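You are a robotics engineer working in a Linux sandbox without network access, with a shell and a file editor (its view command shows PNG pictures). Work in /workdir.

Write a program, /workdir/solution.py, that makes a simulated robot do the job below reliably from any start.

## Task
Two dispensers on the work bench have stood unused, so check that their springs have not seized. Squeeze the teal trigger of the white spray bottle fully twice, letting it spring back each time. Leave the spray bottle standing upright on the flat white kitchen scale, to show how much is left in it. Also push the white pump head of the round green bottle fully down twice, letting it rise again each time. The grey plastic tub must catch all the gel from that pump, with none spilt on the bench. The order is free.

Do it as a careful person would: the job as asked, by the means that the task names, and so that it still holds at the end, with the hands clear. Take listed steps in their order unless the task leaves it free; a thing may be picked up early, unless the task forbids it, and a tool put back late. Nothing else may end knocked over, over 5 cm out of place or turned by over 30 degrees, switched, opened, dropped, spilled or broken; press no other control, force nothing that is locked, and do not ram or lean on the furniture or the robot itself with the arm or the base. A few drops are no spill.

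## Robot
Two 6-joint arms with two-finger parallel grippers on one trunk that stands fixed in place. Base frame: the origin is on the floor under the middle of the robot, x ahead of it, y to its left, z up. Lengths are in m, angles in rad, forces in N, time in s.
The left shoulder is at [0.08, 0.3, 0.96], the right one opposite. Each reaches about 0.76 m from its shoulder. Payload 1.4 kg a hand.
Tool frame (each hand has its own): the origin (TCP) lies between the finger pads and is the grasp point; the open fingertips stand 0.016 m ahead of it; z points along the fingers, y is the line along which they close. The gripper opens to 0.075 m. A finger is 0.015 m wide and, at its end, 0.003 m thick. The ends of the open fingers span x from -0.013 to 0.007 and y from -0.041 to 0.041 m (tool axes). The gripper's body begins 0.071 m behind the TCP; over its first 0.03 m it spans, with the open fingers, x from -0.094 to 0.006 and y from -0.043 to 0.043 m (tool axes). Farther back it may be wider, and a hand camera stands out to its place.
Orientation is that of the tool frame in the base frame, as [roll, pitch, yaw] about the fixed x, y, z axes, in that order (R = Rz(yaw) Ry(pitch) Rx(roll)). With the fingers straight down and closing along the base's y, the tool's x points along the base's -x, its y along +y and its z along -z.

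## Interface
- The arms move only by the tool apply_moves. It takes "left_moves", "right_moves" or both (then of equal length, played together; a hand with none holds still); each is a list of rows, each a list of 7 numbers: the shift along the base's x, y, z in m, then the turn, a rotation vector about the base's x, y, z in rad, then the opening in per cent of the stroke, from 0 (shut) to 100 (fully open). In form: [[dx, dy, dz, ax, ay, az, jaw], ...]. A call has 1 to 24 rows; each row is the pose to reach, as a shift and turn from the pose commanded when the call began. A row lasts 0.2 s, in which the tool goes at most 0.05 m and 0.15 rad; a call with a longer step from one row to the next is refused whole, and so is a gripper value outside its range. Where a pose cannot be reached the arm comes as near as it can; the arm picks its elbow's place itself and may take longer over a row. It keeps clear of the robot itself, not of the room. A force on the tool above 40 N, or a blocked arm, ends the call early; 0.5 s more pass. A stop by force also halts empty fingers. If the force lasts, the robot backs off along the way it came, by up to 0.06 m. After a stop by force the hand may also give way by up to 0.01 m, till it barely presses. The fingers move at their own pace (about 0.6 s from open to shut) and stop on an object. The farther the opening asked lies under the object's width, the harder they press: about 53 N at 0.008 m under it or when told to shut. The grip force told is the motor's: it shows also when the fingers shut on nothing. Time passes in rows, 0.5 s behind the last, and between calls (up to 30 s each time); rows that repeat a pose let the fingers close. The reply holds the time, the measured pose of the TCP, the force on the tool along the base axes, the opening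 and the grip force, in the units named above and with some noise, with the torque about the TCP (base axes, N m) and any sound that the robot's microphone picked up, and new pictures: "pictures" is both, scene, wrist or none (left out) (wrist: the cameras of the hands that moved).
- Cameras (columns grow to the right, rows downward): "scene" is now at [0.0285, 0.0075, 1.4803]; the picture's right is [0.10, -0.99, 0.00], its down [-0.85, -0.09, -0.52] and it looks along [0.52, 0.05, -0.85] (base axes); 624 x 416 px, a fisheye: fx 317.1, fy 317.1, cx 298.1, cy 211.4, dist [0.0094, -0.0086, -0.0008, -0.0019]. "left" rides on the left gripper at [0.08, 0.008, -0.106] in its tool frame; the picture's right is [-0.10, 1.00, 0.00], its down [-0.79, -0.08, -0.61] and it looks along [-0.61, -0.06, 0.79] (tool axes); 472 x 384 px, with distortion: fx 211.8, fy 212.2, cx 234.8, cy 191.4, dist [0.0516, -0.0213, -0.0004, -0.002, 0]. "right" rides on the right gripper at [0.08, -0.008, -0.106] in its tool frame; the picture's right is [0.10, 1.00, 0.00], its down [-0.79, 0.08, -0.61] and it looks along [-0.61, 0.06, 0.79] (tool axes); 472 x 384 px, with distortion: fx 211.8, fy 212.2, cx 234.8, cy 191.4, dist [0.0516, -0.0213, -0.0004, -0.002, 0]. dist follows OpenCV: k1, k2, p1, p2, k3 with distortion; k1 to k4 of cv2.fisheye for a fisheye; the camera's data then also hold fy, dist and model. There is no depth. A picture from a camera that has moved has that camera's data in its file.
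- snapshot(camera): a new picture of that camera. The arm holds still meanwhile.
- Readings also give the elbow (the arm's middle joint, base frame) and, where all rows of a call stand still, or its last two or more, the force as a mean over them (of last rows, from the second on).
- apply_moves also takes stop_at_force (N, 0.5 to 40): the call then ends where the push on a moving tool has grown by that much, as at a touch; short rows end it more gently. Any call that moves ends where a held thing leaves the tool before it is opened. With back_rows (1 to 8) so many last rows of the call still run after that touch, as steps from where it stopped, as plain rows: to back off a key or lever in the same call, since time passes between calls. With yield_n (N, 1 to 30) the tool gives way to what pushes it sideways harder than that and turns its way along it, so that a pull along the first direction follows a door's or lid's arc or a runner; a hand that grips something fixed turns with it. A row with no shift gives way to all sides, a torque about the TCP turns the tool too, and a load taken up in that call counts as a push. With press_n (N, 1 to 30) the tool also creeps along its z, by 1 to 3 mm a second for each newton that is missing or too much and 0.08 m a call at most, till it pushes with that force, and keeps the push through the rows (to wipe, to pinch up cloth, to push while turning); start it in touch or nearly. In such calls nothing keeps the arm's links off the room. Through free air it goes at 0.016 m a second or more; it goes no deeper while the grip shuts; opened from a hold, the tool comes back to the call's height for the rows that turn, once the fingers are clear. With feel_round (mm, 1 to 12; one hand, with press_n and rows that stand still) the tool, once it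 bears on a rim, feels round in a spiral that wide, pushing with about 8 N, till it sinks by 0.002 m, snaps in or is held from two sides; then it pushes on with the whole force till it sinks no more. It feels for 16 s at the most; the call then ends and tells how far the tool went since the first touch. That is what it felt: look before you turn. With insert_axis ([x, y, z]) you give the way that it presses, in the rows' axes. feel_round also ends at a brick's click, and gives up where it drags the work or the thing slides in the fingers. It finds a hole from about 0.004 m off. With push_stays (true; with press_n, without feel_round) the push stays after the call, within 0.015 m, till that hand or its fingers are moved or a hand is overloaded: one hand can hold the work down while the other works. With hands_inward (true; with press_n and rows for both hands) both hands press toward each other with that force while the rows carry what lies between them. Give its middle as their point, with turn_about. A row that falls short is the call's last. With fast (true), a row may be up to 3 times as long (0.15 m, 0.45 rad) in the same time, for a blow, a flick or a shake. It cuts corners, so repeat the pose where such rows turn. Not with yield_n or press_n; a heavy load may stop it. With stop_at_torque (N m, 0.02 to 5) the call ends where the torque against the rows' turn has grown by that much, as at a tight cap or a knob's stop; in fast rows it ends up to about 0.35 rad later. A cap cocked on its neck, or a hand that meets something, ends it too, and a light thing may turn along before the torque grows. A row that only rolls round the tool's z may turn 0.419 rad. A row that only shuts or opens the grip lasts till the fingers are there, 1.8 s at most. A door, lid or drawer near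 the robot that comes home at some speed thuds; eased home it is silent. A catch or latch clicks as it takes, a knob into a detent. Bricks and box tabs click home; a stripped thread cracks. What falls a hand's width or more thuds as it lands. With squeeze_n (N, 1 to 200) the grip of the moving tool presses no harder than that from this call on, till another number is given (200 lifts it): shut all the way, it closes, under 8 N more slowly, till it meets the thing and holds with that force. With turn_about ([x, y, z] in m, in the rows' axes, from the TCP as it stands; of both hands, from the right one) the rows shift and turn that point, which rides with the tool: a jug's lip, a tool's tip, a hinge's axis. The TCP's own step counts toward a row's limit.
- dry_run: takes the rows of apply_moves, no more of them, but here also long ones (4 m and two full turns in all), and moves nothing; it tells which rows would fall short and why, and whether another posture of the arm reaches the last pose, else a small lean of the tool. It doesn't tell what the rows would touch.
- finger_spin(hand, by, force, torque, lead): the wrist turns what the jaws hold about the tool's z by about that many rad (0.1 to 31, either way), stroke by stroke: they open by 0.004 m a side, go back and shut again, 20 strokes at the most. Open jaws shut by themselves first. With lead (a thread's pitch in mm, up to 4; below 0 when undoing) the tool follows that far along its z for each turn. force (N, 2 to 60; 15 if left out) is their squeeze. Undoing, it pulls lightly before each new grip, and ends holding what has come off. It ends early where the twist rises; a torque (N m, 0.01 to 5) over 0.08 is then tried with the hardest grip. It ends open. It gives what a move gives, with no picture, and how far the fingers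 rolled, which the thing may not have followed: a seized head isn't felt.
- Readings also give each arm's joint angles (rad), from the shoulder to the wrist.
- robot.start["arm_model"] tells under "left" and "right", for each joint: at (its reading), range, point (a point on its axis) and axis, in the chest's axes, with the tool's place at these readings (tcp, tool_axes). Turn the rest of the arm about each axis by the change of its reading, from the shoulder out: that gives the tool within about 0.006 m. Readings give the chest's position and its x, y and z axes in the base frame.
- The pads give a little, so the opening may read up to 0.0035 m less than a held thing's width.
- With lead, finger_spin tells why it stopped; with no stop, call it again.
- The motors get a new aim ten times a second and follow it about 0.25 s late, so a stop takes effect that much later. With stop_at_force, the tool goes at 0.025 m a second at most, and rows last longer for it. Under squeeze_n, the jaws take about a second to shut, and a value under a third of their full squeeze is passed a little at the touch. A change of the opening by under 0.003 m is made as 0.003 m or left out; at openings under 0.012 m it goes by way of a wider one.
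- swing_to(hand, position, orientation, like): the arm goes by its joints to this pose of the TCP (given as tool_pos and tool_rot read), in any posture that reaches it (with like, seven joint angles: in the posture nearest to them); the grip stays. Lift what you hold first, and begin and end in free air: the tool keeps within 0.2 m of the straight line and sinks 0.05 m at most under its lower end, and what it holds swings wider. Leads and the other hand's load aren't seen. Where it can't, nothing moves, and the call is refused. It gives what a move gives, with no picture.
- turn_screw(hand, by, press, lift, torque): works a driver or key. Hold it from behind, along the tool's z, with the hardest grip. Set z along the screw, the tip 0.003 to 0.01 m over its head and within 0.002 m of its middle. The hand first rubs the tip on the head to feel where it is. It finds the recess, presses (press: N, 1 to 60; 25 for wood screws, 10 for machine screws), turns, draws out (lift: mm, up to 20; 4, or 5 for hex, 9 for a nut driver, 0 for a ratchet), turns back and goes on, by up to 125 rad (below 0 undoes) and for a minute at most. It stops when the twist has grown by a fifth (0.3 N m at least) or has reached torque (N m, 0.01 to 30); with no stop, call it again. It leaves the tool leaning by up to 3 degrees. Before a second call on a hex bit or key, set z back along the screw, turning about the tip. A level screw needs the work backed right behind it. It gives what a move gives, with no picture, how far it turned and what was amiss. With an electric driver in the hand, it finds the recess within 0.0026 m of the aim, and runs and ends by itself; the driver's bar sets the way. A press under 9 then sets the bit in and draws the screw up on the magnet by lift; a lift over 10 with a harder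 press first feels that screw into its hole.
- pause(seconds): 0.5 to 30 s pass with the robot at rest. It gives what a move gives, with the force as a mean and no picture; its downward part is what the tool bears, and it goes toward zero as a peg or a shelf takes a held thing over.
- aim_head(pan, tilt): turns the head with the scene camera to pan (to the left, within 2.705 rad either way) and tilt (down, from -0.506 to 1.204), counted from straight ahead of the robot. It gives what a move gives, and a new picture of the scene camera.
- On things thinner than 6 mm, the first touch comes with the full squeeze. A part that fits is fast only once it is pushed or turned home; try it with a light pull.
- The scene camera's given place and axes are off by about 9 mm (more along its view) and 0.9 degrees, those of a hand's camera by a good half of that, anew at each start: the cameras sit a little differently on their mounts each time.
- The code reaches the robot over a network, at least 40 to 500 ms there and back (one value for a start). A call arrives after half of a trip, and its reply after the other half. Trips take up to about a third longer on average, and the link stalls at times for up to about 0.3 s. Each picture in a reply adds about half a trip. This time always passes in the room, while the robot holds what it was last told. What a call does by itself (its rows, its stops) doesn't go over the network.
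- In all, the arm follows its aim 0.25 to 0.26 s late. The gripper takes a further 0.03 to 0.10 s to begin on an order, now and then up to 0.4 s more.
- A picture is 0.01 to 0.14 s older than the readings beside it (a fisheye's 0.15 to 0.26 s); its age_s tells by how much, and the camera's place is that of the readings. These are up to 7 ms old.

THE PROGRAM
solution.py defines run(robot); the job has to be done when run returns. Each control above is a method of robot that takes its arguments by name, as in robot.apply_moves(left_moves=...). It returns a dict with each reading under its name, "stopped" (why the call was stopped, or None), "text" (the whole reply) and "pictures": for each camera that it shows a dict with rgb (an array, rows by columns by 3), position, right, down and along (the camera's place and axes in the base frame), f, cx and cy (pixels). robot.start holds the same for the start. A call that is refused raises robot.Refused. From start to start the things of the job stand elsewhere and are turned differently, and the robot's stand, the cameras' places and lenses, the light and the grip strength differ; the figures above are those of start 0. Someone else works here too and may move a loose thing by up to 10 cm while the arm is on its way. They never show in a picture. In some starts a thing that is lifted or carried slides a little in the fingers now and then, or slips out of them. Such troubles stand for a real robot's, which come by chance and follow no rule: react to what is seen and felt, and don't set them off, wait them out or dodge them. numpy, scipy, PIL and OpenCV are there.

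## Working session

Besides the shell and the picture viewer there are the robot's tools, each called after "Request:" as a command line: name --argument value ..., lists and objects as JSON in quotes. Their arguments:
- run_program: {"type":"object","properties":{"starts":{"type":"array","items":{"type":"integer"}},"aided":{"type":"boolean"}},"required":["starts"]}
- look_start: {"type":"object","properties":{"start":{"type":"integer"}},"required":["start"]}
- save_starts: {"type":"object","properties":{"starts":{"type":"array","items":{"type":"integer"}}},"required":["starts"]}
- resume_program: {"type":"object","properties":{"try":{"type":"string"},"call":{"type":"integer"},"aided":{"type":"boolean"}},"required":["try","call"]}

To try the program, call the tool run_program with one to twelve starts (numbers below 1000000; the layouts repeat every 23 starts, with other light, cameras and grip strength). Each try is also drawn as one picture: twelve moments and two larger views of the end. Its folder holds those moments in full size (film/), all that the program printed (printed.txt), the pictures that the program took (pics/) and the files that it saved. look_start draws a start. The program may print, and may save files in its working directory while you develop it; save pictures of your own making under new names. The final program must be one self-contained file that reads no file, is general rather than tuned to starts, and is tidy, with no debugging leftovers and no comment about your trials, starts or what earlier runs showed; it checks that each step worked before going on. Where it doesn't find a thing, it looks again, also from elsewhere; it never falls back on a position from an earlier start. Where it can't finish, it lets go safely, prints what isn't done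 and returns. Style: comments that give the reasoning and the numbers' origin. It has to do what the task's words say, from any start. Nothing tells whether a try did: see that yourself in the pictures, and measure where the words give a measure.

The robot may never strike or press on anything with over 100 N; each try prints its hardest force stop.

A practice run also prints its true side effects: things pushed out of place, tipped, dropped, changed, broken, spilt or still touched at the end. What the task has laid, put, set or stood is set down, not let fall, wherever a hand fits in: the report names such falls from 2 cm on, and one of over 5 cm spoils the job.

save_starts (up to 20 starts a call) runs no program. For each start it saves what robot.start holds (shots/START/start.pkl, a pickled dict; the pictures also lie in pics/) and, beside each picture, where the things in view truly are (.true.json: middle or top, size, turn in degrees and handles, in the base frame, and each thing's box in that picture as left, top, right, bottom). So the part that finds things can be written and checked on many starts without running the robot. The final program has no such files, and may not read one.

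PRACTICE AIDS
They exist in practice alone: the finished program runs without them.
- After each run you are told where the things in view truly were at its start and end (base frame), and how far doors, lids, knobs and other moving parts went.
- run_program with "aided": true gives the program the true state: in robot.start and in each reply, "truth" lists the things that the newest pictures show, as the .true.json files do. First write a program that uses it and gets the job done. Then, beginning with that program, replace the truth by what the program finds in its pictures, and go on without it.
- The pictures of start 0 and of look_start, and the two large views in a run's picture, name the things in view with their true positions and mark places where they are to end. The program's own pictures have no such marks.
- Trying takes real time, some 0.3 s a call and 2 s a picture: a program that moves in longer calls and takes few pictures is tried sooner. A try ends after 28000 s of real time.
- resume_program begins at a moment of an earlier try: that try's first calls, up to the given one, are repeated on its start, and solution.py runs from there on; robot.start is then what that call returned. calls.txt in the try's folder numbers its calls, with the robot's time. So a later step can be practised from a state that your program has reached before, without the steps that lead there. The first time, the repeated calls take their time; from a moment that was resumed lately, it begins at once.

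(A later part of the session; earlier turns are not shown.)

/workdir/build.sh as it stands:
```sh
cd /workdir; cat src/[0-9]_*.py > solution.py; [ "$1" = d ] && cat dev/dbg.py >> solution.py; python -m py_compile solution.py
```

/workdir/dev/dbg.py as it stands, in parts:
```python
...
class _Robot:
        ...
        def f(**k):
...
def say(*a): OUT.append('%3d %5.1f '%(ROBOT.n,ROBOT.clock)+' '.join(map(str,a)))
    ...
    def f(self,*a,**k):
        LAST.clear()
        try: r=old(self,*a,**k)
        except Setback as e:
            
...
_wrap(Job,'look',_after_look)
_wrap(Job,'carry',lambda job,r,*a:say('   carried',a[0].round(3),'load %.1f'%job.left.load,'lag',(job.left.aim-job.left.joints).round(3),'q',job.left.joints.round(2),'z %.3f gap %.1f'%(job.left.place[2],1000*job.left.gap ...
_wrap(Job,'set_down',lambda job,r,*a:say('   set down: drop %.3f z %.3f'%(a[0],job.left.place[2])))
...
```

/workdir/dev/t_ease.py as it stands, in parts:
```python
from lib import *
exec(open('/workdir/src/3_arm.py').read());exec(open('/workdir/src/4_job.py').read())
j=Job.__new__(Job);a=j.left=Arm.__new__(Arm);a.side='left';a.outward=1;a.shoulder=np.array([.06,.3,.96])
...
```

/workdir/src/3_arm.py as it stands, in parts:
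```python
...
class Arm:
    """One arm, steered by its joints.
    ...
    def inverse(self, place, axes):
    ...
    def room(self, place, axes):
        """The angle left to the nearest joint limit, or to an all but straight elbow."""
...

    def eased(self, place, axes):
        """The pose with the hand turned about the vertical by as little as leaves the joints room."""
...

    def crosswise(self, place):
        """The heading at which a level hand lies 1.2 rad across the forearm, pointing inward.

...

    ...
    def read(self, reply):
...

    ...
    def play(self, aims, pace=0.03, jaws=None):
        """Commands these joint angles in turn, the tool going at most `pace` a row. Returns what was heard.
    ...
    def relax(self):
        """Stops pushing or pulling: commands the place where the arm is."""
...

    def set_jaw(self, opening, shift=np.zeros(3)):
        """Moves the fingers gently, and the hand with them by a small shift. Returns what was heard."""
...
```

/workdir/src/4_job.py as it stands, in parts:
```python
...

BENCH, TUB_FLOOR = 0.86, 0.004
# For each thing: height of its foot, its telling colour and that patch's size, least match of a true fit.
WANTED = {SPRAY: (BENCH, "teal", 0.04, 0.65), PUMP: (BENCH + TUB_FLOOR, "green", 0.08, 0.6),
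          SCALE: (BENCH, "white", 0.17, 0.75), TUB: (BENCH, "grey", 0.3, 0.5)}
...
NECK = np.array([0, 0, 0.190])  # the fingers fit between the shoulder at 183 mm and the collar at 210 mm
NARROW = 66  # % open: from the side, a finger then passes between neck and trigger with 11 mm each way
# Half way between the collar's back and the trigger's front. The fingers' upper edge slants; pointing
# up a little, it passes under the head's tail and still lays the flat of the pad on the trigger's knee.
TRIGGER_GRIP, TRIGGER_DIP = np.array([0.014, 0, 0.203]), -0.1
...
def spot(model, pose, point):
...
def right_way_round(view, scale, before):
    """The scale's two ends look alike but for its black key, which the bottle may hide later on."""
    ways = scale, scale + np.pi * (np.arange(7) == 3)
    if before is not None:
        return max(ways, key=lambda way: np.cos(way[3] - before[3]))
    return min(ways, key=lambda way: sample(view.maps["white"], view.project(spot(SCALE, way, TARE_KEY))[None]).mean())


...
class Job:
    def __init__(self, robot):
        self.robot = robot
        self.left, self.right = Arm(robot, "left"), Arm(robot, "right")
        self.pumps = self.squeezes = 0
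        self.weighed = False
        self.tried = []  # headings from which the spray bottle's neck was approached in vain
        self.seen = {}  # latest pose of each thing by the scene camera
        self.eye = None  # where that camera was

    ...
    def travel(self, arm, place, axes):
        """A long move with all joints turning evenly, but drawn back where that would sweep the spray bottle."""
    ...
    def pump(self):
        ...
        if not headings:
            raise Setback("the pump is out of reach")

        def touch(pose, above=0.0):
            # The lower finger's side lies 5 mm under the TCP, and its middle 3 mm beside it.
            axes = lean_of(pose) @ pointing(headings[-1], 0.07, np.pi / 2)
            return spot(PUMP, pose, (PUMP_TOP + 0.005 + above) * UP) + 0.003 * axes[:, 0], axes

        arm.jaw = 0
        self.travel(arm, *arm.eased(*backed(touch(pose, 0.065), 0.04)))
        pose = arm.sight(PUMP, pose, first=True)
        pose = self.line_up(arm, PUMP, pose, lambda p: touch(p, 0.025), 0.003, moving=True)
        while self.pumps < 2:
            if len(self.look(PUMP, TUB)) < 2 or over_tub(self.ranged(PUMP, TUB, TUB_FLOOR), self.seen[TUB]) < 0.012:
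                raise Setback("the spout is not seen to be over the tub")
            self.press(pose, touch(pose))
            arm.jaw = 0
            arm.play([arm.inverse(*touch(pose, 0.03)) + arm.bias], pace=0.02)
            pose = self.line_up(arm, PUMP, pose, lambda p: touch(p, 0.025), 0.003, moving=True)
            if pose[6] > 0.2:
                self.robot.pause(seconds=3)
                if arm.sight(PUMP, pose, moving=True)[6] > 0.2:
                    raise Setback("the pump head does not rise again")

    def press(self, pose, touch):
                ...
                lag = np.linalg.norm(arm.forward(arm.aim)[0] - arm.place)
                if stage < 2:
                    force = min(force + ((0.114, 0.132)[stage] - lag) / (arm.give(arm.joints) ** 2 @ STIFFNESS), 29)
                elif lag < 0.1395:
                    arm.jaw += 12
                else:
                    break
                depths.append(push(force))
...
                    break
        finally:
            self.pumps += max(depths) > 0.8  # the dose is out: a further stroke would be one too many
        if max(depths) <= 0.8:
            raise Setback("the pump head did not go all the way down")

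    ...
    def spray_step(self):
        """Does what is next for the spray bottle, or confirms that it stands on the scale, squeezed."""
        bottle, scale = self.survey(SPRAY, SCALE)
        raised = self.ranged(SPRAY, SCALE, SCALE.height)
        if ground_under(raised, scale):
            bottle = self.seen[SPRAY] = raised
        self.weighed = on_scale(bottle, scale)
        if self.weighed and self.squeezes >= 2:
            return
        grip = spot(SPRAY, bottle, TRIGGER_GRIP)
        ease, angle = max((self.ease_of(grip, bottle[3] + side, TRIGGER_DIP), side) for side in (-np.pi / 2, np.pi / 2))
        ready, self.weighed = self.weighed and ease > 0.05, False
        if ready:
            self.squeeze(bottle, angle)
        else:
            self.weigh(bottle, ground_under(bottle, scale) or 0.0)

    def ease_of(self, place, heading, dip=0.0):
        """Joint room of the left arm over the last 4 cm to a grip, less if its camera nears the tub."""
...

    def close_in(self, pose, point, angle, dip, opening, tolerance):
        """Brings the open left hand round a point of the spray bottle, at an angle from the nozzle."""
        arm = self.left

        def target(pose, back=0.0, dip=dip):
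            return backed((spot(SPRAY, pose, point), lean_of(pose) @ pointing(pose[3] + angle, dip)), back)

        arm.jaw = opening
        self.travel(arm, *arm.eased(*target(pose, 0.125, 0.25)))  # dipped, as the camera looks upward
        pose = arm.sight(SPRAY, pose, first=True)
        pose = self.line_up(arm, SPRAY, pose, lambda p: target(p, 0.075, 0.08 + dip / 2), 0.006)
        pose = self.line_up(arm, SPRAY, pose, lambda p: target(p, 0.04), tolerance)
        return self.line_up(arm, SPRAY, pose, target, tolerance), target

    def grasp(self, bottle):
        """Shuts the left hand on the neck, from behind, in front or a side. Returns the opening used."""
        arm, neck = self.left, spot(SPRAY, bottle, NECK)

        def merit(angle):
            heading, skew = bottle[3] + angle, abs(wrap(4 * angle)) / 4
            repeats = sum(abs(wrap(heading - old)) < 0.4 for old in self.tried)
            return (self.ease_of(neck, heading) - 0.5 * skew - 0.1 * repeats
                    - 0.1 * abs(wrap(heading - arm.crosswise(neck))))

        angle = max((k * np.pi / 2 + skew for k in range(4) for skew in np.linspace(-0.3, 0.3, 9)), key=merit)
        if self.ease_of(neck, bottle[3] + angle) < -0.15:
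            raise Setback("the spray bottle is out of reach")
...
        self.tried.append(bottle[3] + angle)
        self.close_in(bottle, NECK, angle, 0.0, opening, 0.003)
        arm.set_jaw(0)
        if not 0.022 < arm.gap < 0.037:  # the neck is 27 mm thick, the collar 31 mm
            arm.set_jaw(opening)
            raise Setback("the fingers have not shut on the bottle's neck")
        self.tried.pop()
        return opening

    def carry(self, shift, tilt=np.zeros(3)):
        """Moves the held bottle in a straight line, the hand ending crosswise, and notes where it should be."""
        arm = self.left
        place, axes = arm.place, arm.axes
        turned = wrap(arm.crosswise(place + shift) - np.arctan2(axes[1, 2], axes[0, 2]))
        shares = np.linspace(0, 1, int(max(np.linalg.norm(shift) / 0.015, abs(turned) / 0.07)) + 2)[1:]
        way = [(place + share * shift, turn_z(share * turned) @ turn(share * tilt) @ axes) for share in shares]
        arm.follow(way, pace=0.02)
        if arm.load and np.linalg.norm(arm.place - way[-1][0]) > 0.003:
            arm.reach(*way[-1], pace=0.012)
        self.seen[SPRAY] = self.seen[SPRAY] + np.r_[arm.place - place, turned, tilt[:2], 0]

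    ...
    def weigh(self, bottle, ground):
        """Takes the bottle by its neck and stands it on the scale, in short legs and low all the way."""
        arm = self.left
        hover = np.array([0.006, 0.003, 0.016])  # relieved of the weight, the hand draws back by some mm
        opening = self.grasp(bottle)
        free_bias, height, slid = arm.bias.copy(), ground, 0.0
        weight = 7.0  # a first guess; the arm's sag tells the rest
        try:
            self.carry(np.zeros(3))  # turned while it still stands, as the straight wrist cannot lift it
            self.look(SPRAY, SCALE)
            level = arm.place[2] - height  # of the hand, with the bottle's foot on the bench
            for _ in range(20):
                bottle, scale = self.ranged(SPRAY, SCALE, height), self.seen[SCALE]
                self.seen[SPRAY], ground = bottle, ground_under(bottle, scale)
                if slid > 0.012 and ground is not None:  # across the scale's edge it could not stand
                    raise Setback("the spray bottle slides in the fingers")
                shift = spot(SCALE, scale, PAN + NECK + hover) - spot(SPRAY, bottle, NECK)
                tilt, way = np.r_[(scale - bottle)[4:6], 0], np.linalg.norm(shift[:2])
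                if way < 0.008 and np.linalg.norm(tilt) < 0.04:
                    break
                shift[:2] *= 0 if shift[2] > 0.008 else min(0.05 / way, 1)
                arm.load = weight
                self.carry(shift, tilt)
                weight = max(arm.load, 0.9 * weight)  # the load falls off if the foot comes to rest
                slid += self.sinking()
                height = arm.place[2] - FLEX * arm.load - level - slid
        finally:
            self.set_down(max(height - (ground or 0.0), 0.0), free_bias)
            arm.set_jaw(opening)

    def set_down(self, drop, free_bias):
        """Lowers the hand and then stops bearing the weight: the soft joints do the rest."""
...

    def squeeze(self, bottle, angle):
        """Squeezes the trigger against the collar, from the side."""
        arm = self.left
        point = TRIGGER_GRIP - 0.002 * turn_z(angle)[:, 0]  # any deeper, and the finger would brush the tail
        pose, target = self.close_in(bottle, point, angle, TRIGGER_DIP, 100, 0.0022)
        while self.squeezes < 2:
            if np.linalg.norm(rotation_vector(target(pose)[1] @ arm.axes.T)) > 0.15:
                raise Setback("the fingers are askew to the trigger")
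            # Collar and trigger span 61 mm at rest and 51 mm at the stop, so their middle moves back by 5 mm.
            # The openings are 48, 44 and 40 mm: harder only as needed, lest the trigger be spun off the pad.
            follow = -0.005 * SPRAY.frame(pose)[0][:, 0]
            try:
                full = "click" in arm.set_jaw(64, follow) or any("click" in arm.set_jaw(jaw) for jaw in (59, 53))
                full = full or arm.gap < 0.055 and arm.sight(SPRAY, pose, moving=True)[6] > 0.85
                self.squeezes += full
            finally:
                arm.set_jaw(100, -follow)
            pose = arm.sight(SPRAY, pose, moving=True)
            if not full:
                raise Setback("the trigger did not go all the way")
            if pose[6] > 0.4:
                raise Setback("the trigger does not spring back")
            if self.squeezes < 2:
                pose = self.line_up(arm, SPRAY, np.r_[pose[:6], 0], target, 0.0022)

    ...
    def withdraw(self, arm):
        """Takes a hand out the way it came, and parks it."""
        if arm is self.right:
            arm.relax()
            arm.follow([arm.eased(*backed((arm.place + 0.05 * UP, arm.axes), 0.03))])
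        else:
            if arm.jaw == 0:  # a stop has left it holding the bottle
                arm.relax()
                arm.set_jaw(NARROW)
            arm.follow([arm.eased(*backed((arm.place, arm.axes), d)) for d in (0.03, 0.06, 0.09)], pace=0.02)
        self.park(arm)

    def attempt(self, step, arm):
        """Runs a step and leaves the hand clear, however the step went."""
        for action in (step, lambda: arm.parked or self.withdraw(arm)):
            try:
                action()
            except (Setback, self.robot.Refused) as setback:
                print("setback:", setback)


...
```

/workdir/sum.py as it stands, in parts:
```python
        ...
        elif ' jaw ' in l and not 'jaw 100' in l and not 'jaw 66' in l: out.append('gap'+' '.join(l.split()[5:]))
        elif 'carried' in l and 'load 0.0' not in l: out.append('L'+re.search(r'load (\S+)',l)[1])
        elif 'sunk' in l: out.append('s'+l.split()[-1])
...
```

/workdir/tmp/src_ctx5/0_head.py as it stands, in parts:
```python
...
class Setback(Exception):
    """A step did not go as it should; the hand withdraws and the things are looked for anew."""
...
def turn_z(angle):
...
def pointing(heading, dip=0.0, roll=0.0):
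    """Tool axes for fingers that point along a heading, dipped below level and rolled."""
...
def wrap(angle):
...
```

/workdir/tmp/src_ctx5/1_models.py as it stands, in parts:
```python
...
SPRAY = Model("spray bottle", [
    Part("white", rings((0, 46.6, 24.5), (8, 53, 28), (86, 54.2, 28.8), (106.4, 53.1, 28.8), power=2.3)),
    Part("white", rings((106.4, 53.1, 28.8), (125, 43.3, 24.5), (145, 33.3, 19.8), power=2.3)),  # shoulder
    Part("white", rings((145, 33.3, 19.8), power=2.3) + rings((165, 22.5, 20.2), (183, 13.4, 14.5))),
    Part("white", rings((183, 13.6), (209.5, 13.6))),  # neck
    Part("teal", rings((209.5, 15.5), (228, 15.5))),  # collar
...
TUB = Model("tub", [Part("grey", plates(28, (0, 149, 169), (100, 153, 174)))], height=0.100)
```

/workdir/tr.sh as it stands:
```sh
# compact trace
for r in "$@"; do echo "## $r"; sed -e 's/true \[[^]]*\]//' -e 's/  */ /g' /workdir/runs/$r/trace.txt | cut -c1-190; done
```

```bash
cd /workdir && python - <<'E'
def sub(f,a,b):
    s=open(f).read();assert s.count(a)==1,(f,a,s.count(a));open(f,'w').write(s.replace(a,b))
A,J='src/3_arm.py','src/4_job.py'
sub(J,'''            arm.jaw = 0
            arm.play([arm.inverse(*touch(pose, 0.03)) + arm.bias], pace=0.02)
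''','''            arm.play([arm.inverse(*touch(pose, 0.03)) + arm.bias], pace=0.02)
            arm.jaw = 0
''')
sub(J,'''                if 0.92 < depths[-1] < depths[-2] + 0.005:  # within the picture's 1 mm of the stop, and no deeper
                    break
''','''                if min(depths[-2:]) > 0.92 and depths[-1] < depths[-2] + 0.015:
                    break  # within the picture's 1 mm of the stop, and going no deeper
''')
sub(J,'''        grip = spot(SPRAY, bottle, TRIGGER_GRIP)
        ease, angle = max((self.ease_of(grip, bottle[3] + side, TRIGGER_DIP), side) for side in (-np.pi / 2, np.pi / 2))
''','''        ease, angle = self.trigger_side(bottle)
''')
sub(J,'''    def close_in(self,''','''    def trigger_side(self, bottle):
        """The ease of squeezing from the better side, and that side's angle from the nozzle."""
        grip = spot(SPRAY, bottle, TRIGGER_GRIP)
        return max((self.ease_of(grip, bottle[3] + side, TRIGGER_DIP), side) for side in (-np.pi / 2, np.pi / 2))

    def close_in(self,''')
sub(J,'''        arm.jaw = opening
        self.travel(arm, *arm.eased(*target(pose, 0.125, 0.25)))''','''        arm.jaw = self.opening = opening
        self.travel(arm, *arm.eased(*target(pose, 0.125, 0.25)))''')
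sub(J,'''        self.weighed = False
        self.tried = []''','''        self.weighed = False
        self.opening = 100  # with which the left hand went round the spray bottle, and comes away again
        self.tried = []''')
sub(J,'''NARROW = 66  # % open: from the side, a finger then passes between neck and trigger with 11 mm each way
''','')
sub(J,'''in front or a side. Returns the opening used."""''','''in front or a side."""''')
sub(J,'''        opening = NARROW if abs(np.sin(angle)) > 0.7 else 100
        self.tried.append(bottle[3] + angle)
        self.close_in(bottle, NECK, angle, 0.0, opening, 0.003)
''','''        self.tried.append(bottle[3] + angle)
        # From the side, one finger has to pass between neck and trigger: 50 mm leave 11 mm each way.
        self.close_in(bottle, NECK, angle, 0.0, 66 if abs(np.sin(angle)) > 0.7 else 100, 0.003)
''')
sub(J,'''            arm.set_jaw(opening)
            raise Setback("the fingers have not shut on the bottle's neck")
        self.tried.pop()
        return opening
''','''            raise Setback("the fingers have not shut on the bottle's neck")
        self.tried.pop()
''')
sub(J,'''    def carry(self, shift, tilt=np.zeros(3)):
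        """Moves the held bottle in a straight line, the hand ending crosswise, and notes where it should be."""
        arm = self.left
        place, axes = arm.place, arm.axes
        turned = wrap(arm.crosswise(place + shift) - np.arctan2(axes[1, 2], axes[0, 2]))
''','''    def carry(self, shift=np.zeros(3), tilt=np.zeros(3), turned=None):
        """Moves the held bottle in a straight line and notes where it should be."""
        arm = self.left
        place, axes = arm.place, arm.axes
        if turned is None:  # so that the hand ends crosswise
            turned = wrap(arm.crosswise(place + shift) - np.arctan2(axes[1, 2], axes[0, 2]))
''')
sub(J,'        opening = self.grasp(bottle)\n','        self.grasp(bottle)\n')
sub(J,'self.carry(np.zeros(3))  #','self.carry()  #')
sub(J,'''            self.set_down(max(height - (ground or 0.0), 0.0), free_bias)
            arm.set_jaw(opening)
''','''            self.set_down(max(height - (ground or 0.0), 0.0), free_bias)
        if self.squeezes < 2:
            self.present_trigger()
''')
sub(J,'''    def squeeze(self, bottle, angle):''','''    def present_trigger(self):
        """Turns the standing bottle by the least angle that lets the hand squeeze it, give or take 0.1 rad."""
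        arm = self.left

        def merit(angle):
            ease = min(self.trigger_side(self.seen[SPRAY] + (angle + slack) * YAW)[0] for slack in (-0.1, 0.1))
            return min(ease, arm.room(arm.place, turn_z(angle) @ arm.axes), 0.12) - 0.02 * abs(angle)

        self.carry(turned=max(np.linspace(-1.6, 1.6, 65), key=merit))
        arm.relax()

    def squeeze(self, bottle, angle):''')
sub(J,'scale + np.pi * (np.arange(7) == 3)','scale + np.pi * YAW')
sub(J,'BENCH, TUB_FLOOR = 0.86, 0.004\n','BENCH, TUB_FLOOR = 0.86, 0.004\nYAW = np.eye(7)[3]  # a pose\'s change for a turn of 1 rad\n')
sub(J,'''        """Takes a hand out the way it came, and parks it."""''','''        """Lets go, takes the hand out the way it came, and parks it."""''')
sub(J,'''            if arm.jaw == 0:  # a stop has left it holding the bottle
                arm.relax()
                arm.set_jaw(NARROW)
''','''            if arm.jaw < self.opening:
                arm.set_jaw(self.opening)
''')
sub(J,'''        for action in (step, lambda: arm.parked or self.withdraw(arm)):
''','''        for action in (step, *2 * [lambda: arm.parked or self.withdraw(arm)]):
''')
D='dev/dbg.py'
sub(D,"lambda job,r,*a:say('   carried',a[0].round(3),","lambda job,r,*a,**k:say('   carried',np.round(a[:1],3),k,")
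E
sed -i "s/elif 'carried' in l and 'load 0.0' not in l/elif 'turned' in l: out.append('T'+re.search(r'turned.: (?:np.float64.)?([-.0-9]+)',l)[1][:5])\n        elif 'carried' in l and 'load 0.0' not in l/" sum.py
sh build.sh d; cd dev; cat > t_pres.py <<'E'
from lib import *
exec(open('/workdir/src/3_arm.py').read());exec(open('/workdir/src/4_job.py').read())
j=Job.__new__(Job);a=j.left=Arm.__new__(Arm);a.side='left';a.outward=1;a.shoulder=np.array([.06,.3,.96]);a.relax=lambda:0
for x in(.498,.548,.598):
  for y in(.21,.31):
    out=[]
    for ang in np.radians([-17,-8,0,8,17,73,82,90,99,107]):
        a.place=np.array([x,y,1.068]);h=a.crosswise(a.place);a.axes=pointing(h)
        j.seen={TUB:np.array([x+.022,y-.46,.96,0,0,0,0]),SPRAY:np.array([x,y,1.093,h-ang,0,0,0])}
        j.carry=lambda turned:out.append('%3.0f(%.2f)'%(np.degrees(turned),j.trigger_side(j.seen[SPRAY]+turned*YAW)[0]))
        j.present_trigger()
    print(x,y,*out)
E
time python t_pres.py
```

```text
0.498 0.21 -11(0.25)  -3(0.26)   0(0.30)   0(0.30)   0(0.30)   0(0.30)   0(0.30)   3(0.30)  11(0.30)  20(0.30)
0.498 0.31  77(0.30)  -6(0.29)   0(0.30)   0(0.30)   0(0.30)   0(0.30)   0(0.30)   3(0.30)  11(0.29)  20(0.30)
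0.548 0.21  -6(0.24)   0(0.30)   0(0.30)   0(0.30)   0(0.30)   0(0.30)   0(0.30)   0(0.26)   9(0.25)  17(0.26)
0.548 0.31  -9(0.28)   0(0.29)   0(0.30)   0(0.30)   0(0.30)   0(0.30)   0(0.30)   0(0.26)   9(0.25)  17(0.26)
0.598 0.21   0(0.21)   0(0.30)   0(0.30)   0(0.30)   0(0.30)   0(0.30)   0(0.30)   0(0.27)   9(0.26)  14(0.22)
0.598 0.31  -3(0.25)   0(0.30)   0(0.30)   0(0.30)   0(0.30)   0(0.30)   0(0.30)   0(0.27)   9(0.26)  14(0.22)
real	0m3.089s
user	0m2.913s
sys	0m0.107s
```

Request:
run_program --starts '[17,36,37,38,39,40,63]' --aided true

```text
start 17: the program ran to its end; ended at 168 s after 129 calls; force stops 0; side effects: none; picture: runs/031_start17/film.png
truly, at the start (base frame, m): spray bottle trigger middle [0.385, 0.101, 1.085], turned to -0.0 degrees (shut 0.0, open 20.0); spray bottle middle [0.418, 0.118, 0.995], turned 28.0 degrees; kitchen scale pan top [0.498, 0.31, 0.878], turned -90.0 degrees; stain gel pump middle [0.542, -0.1, 1.038], slid to -0.0 (shut 0.0, open 0.013); kitchen scale tare button middle [0.394, 0.255, 0.879], slid to -0.0 (shut 0.0, open 0.002); drip tub middle [0.52, -0.15, 0.91], turned 90.0 degrees; kitchen scale middle [0.48, 0.31, 0.869], turned -90.0 degrees; stain gel pump bottle middle [0.52, -0.1, 0.934], turned 90.0 degrees; sponge middle [0.65, 0.37, 0.876]; knitted wool mat middle [0.828, -0.178, 0.863], its own corners [[0.919, -0.275, 0.863], [0.911, -0.078, 0.863], [0.742, -0.083, 0.863], [0.75, -0.28, 0.863]], 100% lying open; soap end middle [0.71, 0.11, 0.863], turned 110.0 degrees; bobble remover middle [0.79, -0.02, 0.914], turned -90.0 degrees
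truly, at the end (base frame, m): spray bottle trigger middle [0.47, 0.279, 1.103], turned to -0.0 degrees (shut 0.0, open 20.0); spray bottle middle [0.496, 0.305, 1.013], turned 45.0 degrees; stain gel pump middle [0.542, -0.1, 1.038], slid to -0.0 (shut 0.0, open 0.013); kitchen scale middle [0.48, 0.31, 0.869], turned -90.0 degrees; drip tub middle [0.52, -0.15, 0.91], turned 90.0 degrees; stain gel pump bottle middle [0.52, -0.1, 0.934], turned 90.0 degrees; sponge middle [0.65, 0.37, 0.876]; docket pad middle [0.67, -0.37, 0.864], turned -90.0 degrees; rubber stamp middle [0.67, -0.51, 0.899], turned -90.0 degrees; soap end middle [0.68, 0.18, 0.867], turned 60.0 degrees
truly, parts that move: spray bottle trigger turns from 0 (shut) to 20 (open) degrees: -0 at the start, -0 to 20 on the way, -0 at the end; stain gel pump slides from 0 (shut) to 13 (open) mm: -0 at the start, -0 to 13 on the way, -0 at the end; kitchen scale tare button slides from 0 (shut) to 2 (open) mm: -0 at the start, -0 to -0 on the way, -0 at the end; bobble remover switch turns from 0 (shut) to 50 (open) degrees: -0 at the start, -0 to -0 on the way, -0 at the end
done

start 36: the program ran to its end; ended at 170 s after 130 calls; force stops 0; side effects: none; picture: runs/031_start36/film.png
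truly, at the start (base frame, m): spray bottle trigger middle [0.446, 0.012, 1.085], turned to -0.0 degrees (shut 0.0, open 20.0); spray bottle middle [0.448, 0.049, 0.995], turned 88.0 degrees; kitchen scale pan top [0.498, 0.26, 0.878], turned -90.0 degrees; stain gel pump middle [0.542, -0.15, 1.038], slid to -0.0 (shut 0.0, open 0.013); kitchen scale tare button middle [0.394, 0.205, 0.879], slid to -0.0 (shut 0.0, open 0.002); drip tub middle [0.52, -0.2, 0.91], turned 90.0 degrees; kitchen scale middle [0.48, 0.26, 0.869], turned -90.0 degrees; stain gel pump bottle middle [0.52, -0.15, 0.934], turned 90.0 degrees; sponge middle [0.65, 0.32, 0.876]; rubber stamp middle [0.67, -0.56, 0.899], turned -90.0 degrees; face cloth middle [0.48, 0.679, 0.863], its own corners [[0.571, 0.572, 0.863], [0.588, 0.768, 0.863], [0.392, 0.783, 0.863], [0.372, 0.59, 0.864]], 100% lying open; button blank dish middle [0.81, -0.44, 0.867], turned -90.0 degrees; knitted wool mat middle [0.828, -0.228, 0.863], its own corners [[0.919, -0.325, 0.863], [0.911, -0.128, 0.863], [0.742, -0.133, 0.863], [0.75, -0.33, 0.863]], 100% lying open
truly, at the end (base frame, m): spray bottle trigger middle [0.468, 0.245, 1.103], turned to -0.0 degrees (shut 0.0, open 20.0); spray bottle middle [0.499, 0.265, 1.013], turned 32.0 degrees; stain gel pump middle [0.542, -0.15, 1.038], slid to -0.0 (shut 0.0, open 0.013); kitchen scale middle [0.48, 0.26, 0.869], turned -90.0 degrees; stain gel pump bottle middle [0.52, -0.15, 0.934], turned 90.0 degrees; drip tub middle [0.52, -0.2, 0.91], turned 90.0 degrees; sponge middle [0.65, 0.32, 0.876]; docket pad middle [0.67, -0.42, 0.864], turned -90.0 degrees
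truly, parts that move: spray bottle trigger turns from 0 (shut) to 20 (open) degrees: -0 at the start, -0 to 20 on the way, -0 at the end; stain gel pump slides from 0 (shut) to 13 (open) mm: -0 at the start, -0 to 13 on the way, -0 at the end; kitchen scale tare button slides from 0 (shut) to 2 (open) mm: -0 at the start, -0 to -0 on the way, -0 at the end; bobble remover switch turns from 0 (shut) to 50 (open) degrees: -0 at the start, -0 to -0 on the way, -0 at the end
done

start 37: the program ran to its end; ended at 140 s after 114 calls; force stops 0; side effects: none; picture: runs/031_start37/film.png
truly, at the start (base frame, m): spray bottle trigger middle [0.505, 0.064, 1.085], turned to -0.0 degrees (shut 0.0, open 20.0); spray bottle middle [0.498, 0.1, 0.995], turned 101.0 degrees; kitchen scale pan top [0.498, 0.26, 0.878], turned -90.0 degrees; stain gel pump middle [0.542, -0.15, 1.038], slid to -0.0 (shut 0.0, open 0.013); kitchen scale tare button middle [0.394, 0.205, 0.879], slid to -0.0 (shut 0.0, open 0.002); drip tub middle [0.52, -0.2, 0.91], turned 90.0 degrees; kitchen scale middle [0.48, 0.26, 0.869], turned -90.0 degrees; stain gel pump bottle middle [0.52, -0.15, 0.934], turned 90.0 degrees; sponge middle [0.65, 0.32, 0.876]; rubber stamp middle [0.67, -0.56, 0.899], turned -90.0 degrees; face cloth middle [0.48, 0.679, 0.863], its own corners [[0.571, 0.572, 0.863], [0.588, 0.768, 0.863], [0.392, 0.783, 0.863], [0.372, 0.59, 0.864]], 100% lying open; button blank middle [0.795, -0.436, 0.868], turned 90.0 degrees; button blank middle [0.79, -0.47, 0.868], turned 90.0 degrees; knitted wool mat middle [0.828, -0.228, 0.863], its own corners [[0.919, -0.325, 0.863], [0.911, -0.128, 0.863], [0.742, -0.133, 0.863], [0.75, -0.33, 0.863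]], 100% lying open; button blank dish middle [0.81, -0.44, 0.867], turned -90.0 degrees
truly, at the end (base frame, m): spray bottle trigger middle [0.509, 0.222, 1.103], turned to -0.0 degrees (shut 0.0, open 20.0); spray bottle middle [0.494, 0.255, 1.013], turned 114.0 degrees; stain gel pump middle [0.542, -0.15, 1.038], slid to -0.0 (shut 0.0, open 0.013); kitchen scale middle [0.48, 0.26, 0.869], turned -90.0 degrees; stain gel pump bottle middle [0.52, -0.15, 0.934], turned 90.0 degrees; drip tub middle [0.52, -0.2, 0.91], turned 90.0 degrees; sponge middle [0.65, 0.32, 0.876]; docket pad middle [0.67, -0.42, 0.864], turned -90.0 degrees
truly, parts that move: spray bottle trigger turns from 0 (shut) to 20 (open) degrees: -0 at the start, -0 to 20 on the way, -0 at the end; stain gel pump slides from 0 (shut) to 13 (open) mm: -0 at the start, -0 to 13 on the way, -0 at the end; kitchen scale tare button slides from 0 (shut) to 2 (open) mm: -0 at the start, -0 to -0 on the way, -0 at the end; bobble remover switch turns from 0 (shut) to 50 (open) degrees: -0 at the start, -0 to -0 on the way, -0 at the end
done

start 38: the program ran to its end; ended at 173 s after 122 calls; force stops 0; side effects: none; picture: runs/031_start38/film.png
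truly, at the start (base frame, m): spray bottle trigger middle [0.407, 0.157, 1.085], turned to -0.0 degrees (shut 0.0, open 20.0); spray bottle middle [0.444, 0.156, 0.995], turned -2.0 degrees; stain gel pump middle [0.592, -0.1, 1.038], slid to -0.0 (shut 0.0, open 0.013); kitchen scale tare button middle [0.444, 0.255, 0.879], slid to -0.0 (shut 0.0, open 0.002); kitchen scale middle [0.53, 0.31, 0.869], turned -90.0 degrees; drip tub middle [0.57, -0.15, 0.91], turned 90.0 degrees; sponge middle [0.7, 0.37, 0.876]; stain gel pump bottle middle [0.57, -0.1, 0.934], turned 90.0 degrees; soap end middle [0.73, 0.18, 0.867], turned 60.0 degrees; soap end middle [0.76, 0.11, 0.863], turned 110.0 degrees; enamel bowl middle [0.82, 0.28, 0.888], turned 90.0 degrees; docket pad middle [0.72, -0.37, 0.864], turned -90.0 degrees; dosing cup middle [0.82, 0.45, 0.898], turned -90.0 degrees; face cloth middle [0.53, 0.729, 0.863], its own corners [[0.621, 0.622, 0.863], [0.638, 0.818, 0.863], [0.442, 0.833, 0.863], [0.422, 0.64, 0.864]], 100% lying open
truly, at the end (base frame, m): spray bottle trigger middle [0.511, 0.352, 1.103], turned to -0.0 degrees (shut 0.0, open 20.0); spray bottle middle [0.536, 0.325, 1.013], turned -48.0 degrees; kitchen scale pan top [0.548, 0.31, 0.878], turned -90.0 degrees; stain gel pump middle [0.592, -0.1, 1.038], slid to -0.0 (shut 0.0, open 0.013); kitchen scale middle [0.53, 0.31, 0.869], turned -90.0 degrees; drip tub middle [0.57, -0.15, 0.91], turned 90.0 degrees; stain gel pump bottle middle [0.57, -0.1, 0.934], turned 90.0 degrees; sponge middle [0.7, 0.37, 0.876]
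truly, parts that move: spray bottle trigger turns from 0 (shut) to 20 (open) degrees: -0 at the start, -0 to 20 on the way, -0 at the end; stain gel pump slides from 0 (shut) to 13 (open) mm: -0 at the start, -0 to 13 on the way, -0 at the end; kitchen scale tare button slides from 0 (shut) to 2 (open) mm: -0 at the start, -0 to -0 on the way, -0 at the end; bobble remover switch turns from 0 (shut) to 50 (open) degrees: -0 at the start, -0 to -0 on the way, -0 at the end
done

start 39: the program ran to its end; ended at 200 s after 144 calls; force stops 0; side effects: none; picture: runs/031_start39/film.png
truly, at the start (base frame, m): spray bottle trigger middle [0.518, 0.175, 1.085], turned to -0.0 degrees (shut 0.0, open 20.0); spray bottle middle [0.534, 0.142, 0.995], turned -64.0 degrees; kitchen scale pan top [0.498, 0.31, 0.878], turned -90.0 degrees; stain gel pump middle [0.542, -0.1, 1.038], slid to -0.0 (shut 0.0, open 0.013); kitchen scale tare button middle [0.394, 0.255, 0.879], slid to -0.0 (shut 0.0, open 0.002); drip tub middle [0.52, -0.15, 0.91], turned 90.0 degrees; kitchen scale middle [0.48, 0.31, 0.869], turned -90.0 degrees; stain gel pump bottle middle [0.52, -0.1, 0.934], turned 90.0 degrees; sponge middle [0.65, 0.37, 0.876]; rubber stamp middle [0.67, -0.51, 0.899], turned -90.0 degrees; knitted wool mat middle [0.828, -0.178, 0.863], its own corners [[0.919, -0.275, 0.863], [0.911, -0.078, 0.863], [0.742, -0.083, 0.863], [0.75, -0.28, 0.863]], 100% lying open; soap end middle [0.71, 0.11, 0.863], turned 110.0 degrees
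truly, at the end (base frame, m): spray bottle trigger middle [0.47, 0.346, 1.103], turned to -0.0 degrees (shut 0.0, open 20.0); spray bottle middle [0.493, 0.318, 1.013], turned -50.0 degrees; kitchen scale pan top [0.498, 0.31, 0.878], turned -90.0 degrees; stain gel pump middle [0.542, -0.1, 1.038], slid to -0.0 (shut 0.0, open 0.013); kitchen scale middle [0.48, 0.31, 0.869], turned -90.0 degrees; drip tub middle [0.52, -0.15, 0.91], turned 90.0 degrees; stain gel pump bottle middle [0.52, -0.1, 0.934], turned 90.0 degrees; sponge middle [0.65, 0.37, 0.876]; docket pad middle [0.67, -0.37, 0.864], turned -90.0 degrees; rubber stamp middle [0.67, -0.51, 0.899], turned -90.0 degrees; soap end middle [0.68, 0.18, 0.867], turned 60.0 degrees
truly, parts that move: spray bottle trigger turns from 0 (shut) to 20 (open) degrees: -0 at the start, -0 to 20 on the way, -0 at the end; stain gel pump slides from 0 (shut) to 13 (open) mm: -0 at the start, -0 to 13 on the way, -0 at the end; kitchen scale tare button slides from 0 (shut) to 2 (open) mm: -0 at the start, -0 to -0 on the way, -0 at the end; bobble remover switch turns from 0 (shut) to 50 (open) degrees: -0 at the start, -0 to -0 on the way, -0 at the end
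setback: the spray bottle slides in the fingers
done

start 40: the program ran to its end; ended at 174 s after 145 calls; force stops 0; side effects: none; picture: runs/031_start40/film.png
truly, at the start (base frame, m): spray bottle trigger middle [0.385, 0.101, 1.085], turned to -0.0 degrees (shut 0.0, open 20.0); spray bottle middle [0.418, 0.118, 0.995], turned 28.0 degrees; kitchen scale pan top [0.498, 0.31, 0.878], turned -90.0 degrees; stain gel pump middle [0.545, -0.098, 1.038], slid to -0.0 (shut 0.0, open 0.013); kitchen scale tare button middle [0.394, 0.255, 0.879], slid to -0.0 (shut 0.0, open 0.002); drip tub middle [0.524, -0.147, 0.91], turned 89.0 degrees; kitchen scale middle [0.48, 0.31, 0.869], turned -90.0 degrees; stain gel pump bottle middle [0.523, -0.098, 0.934], turned 89.0 degrees; sponge middle [0.65, 0.37, 0.876]; rubber stamp middle [0.67, -0.51, 0.899], turned -90.0 degrees; button blank middle [0.795, -0.386, 0.868], turned 90.0 degrees; knitted wool mat middle [0.828, -0.178, 0.863], its own corners [[0.919, -0.275, 0.863], [0.911, -0.078, 0.863], [0.742, -0.083, 0.863], [0.75, -0.28, 0.863]], 100% lying open; soap end middle [0.71, 0.11, 0.863], turned 110.0 degrees
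truly, at the end (base frame, m): spray bottle trigger middle [0.48, 0.285, 1.103], turned to -0.0 degrees (shut 0.0, open 20.0); spray bottle middle [0.505, 0.312, 1.013], turned 46.0 degrees; stain gel pump middle [0.545, -0.098, 1.038], slid to -0.0 (shut 0.0, open 0.013); kitchen scale middle [0.48, 0.31, 0.869], turned -90.0 degrees; drip tub middle [0.524, -0.147, 0.91], turned 89.0 degrees; stain gel pump bottle middle [0.523, -0.098, 0.934], turned 89.0 degrees; sponge middle [0.65, 0.37, 0.876]; docket pad middle [0.67, -0.37, 0.864], turned -90.0 degrees; rubber stamp middle [0.67, -0.51, 0.899], turned -90.0 degrees; soap end middle [0.68, 0.18, 0.867], turned 60.0 degrees
truly, parts that move: spray bottle trigger turns from 0 (shut) to 20 (open) degrees: -0 at the start, -0 to 20 on the way, -0 at the end; stain gel pump slides from 0 (shut) to 13 (open) mm: -0 at the start, -0 to 13 on the way, -0 at the end; kitchen scale tare button slides from 0 (shut) to 2 (open) mm: -0 at the start, -0 to -0 on the way, -0 at the end; bobble remover switch turns from 0 (shut) to 50 (open) degrees: -0 at the start, -0 to -0 on the way, -0 at the end
done

start 63: the program ran to its end; ended at 255 s after 169 calls; force stops 0; side effects: none; picture: runs/031_start63/film.png
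truly, at the start (base frame, m): spray bottle trigger middle [0.385, 0.101, 1.085], turned to -0.0 degrees (shut 0.0, open 20.0); spray bottle middle [0.418, 0.118, 0.995], turned 28.0 degrees; kitchen scale pan top [0.498, 0.31, 0.878], turned -90.0 degrees; stain gel pump middle [0.542, -0.1, 1.038], slid to -0.0 (shut 0.0, open 0.013); kitchen scale tare button middle [0.394, 0.255, 0.879], slid to -0.0 (shut 0.0, open 0.002); drip tub middle [0.52, -0.15, 0.91], turned 90.0 degrees; kitchen scale middle [0.48, 0.31, 0.869], turned -90.0 degrees; stain gel pump bottle middle [0.52, -0.1, 0.934], turned 90.0 degrees; docket pad middle [0.67, -0.37, 0.864], turned -90.0 degrees; sponge middle [0.65, 0.37, 0.876]; rubber stamp middle [0.67, -0.51, 0.899], turned -90.0 degrees; knitted wool mat middle [0.828, -0.178, 0.863], its own corners [[0.919, -0.275, 0.863], [0.911, -0.078, 0.863], [0.742, -0.083, 0.863], [0.75, -0.28, 0.863]], 100% lying open; bobble remover middle [0.79, -0.02, 0.914], turned -90.0 degrees; soap end middle [0.71, 0.11, 0.863], turned 110.0 degrees
truly, at the end (base frame, m): spray bottle trigger middle [0.428, 0.277, 1.103], turned to -0.0 degrees (shut 0.0, open 20.0); spray bottle middle [0.452, 0.304, 1.013], turned 49.0 degrees; stain gel pump middle [0.542, -0.1, 1.038], slid to -0.0 (shut 0.0, open 0.013); kitchen scale middle [0.48, 0.31, 0.869], turned -90.0 degrees; drip tub middle [0.52, -0.15, 0.91], turned 90.0 degrees; stain gel pump bottle middle [0.52, -0.1, 0.934], turned 90.0 degrees; sponge middle [0.65, 0.37, 0.876]; docket pad middle [0.67, -0.37, 0.864], turned -90.0 degrees; rubber stamp middle [0.67, -0.51, 0.899], turned -90.0 degrees; soap end middle [0.68, 0.18, 0.867], turned 60.0 degrees
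truly, parts that move: spray bottle trigger turns from 0 (shut) to 20 (open) degrees: -0 at the start, -0 to 20 on the way, -0 at the end; stain gel pump slides from 0 (shut) to 13 (open) mm: -0 at the start, -0 to 13 on the way, -0 at the end; kitchen scale tare button slides from 0 (shut) to 2 (open) mm: -0 at the start, -0 to -0 on the way, -0 at the end; bobble remover switch turns from 0 (shut) to 50 (open) degrees: -0 at the start, -0 to -0 on the way, -0 at the end
setback: the spray bottle slides in the fingers
done
```

```bash
cd /workdir && python sum.py 031 | cut -c1-420 | grep -v -E "^\s*$|scale MISSING"; sh tr.sh 031_start63 | grep -E "scale|SETB|scene|set down" | head -60
```

```text
 11 18.0 scene [-0.86 -0.9 ] 
 18 30.0 scene [0.79 0.88] 
 29 44.8 scene [ 0.74 -0.82 0.9 ] 
 45 71.1 scene [-0.89 -1. ] 
 scale yaw 0 tilt 0 | off [ 0 6 1 -7 3 0] trav 0.00/0.00
 72 107.7 scene [ 0.86 0. -0. ] 
 scale MISSING
 76 113.1 scene [0.85 1. ] 
 scale yaw 0 tilt 0 | off [ 0 6 0 -3 0 0] trav 0.00/0.00
 78 117.2 set down: drop 0.021 z 1.062
 78 117.2 SETBACK in weigh the spray bottle slides in the fingers []
 84 128.9 scene [0.94 1. ] 
 scale yaw 0 tilt 0 | off [ 0 6 0 -7 5 -1] trav 0.00/0.00
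112 164.9 scene [ 0.87 0. -0.79] 
 scale yaw 0 tilt 0 | off [ -206 386 -2 -1272 0 -1] trav 0.00/0.00
116 169.8 scene [ 0.81 0.2 -0.96] 
 scale yaw 0 tilt 0 | off [ -1 409 -4 -1677 1 3] trav 0.00/0.00
118 172.5 scene [ 0.91 0.89 -1. ] 
 scale yaw 0 tilt 0 | off [ 1 7 0 3137 0 0] trav 0.00/0.00
120 175.3 scene [0.83 1. ] 
 scale yaw 0 tilt 0 | off [ 1 7 -1 3137 -1 2] trav 0.00/0.00
123 178.6 scene [0.82 1. ] 
 scale yaw 0 tilt 0 | off [ 0 6 0 3141 7 2] trav 0.00/0.00
125 180.7 scene [0.85 1. ] 
 scale yaw 0 tilt 0 | off [ 1 7 0 3139 9 -2] trav 0.00/0.00
127 185.0 set down: drop 0.017 z 1.069
135 200.0 scene [0.87 1. ] 
 scale yaw 0 tilt 0 | off [ 1 7 0 3139 12 -3] trav 0.00/0.00
169 254.1 scene [0.88 1. ] 
 scale yaw 0 tilt 0 | off [ 1 7 -1 3138 13 -4] trav 0.00/0.00Traceback (most recent call last):
  File "/workdir/sum.py", line 18, in <module>
    elif 'turned' in l: out.append('T'+re.search(r'turned.: (?:np.float64.)?([-.0-9]+)',l)[1][:5])
                                       ~~~~~~~~~~~~~~~~~~~~~~~~~~~~~~~~~~~~~~~~~~~~~~~~~~~^^^
TypeError: 'NoneType' object is not subscriptable
```

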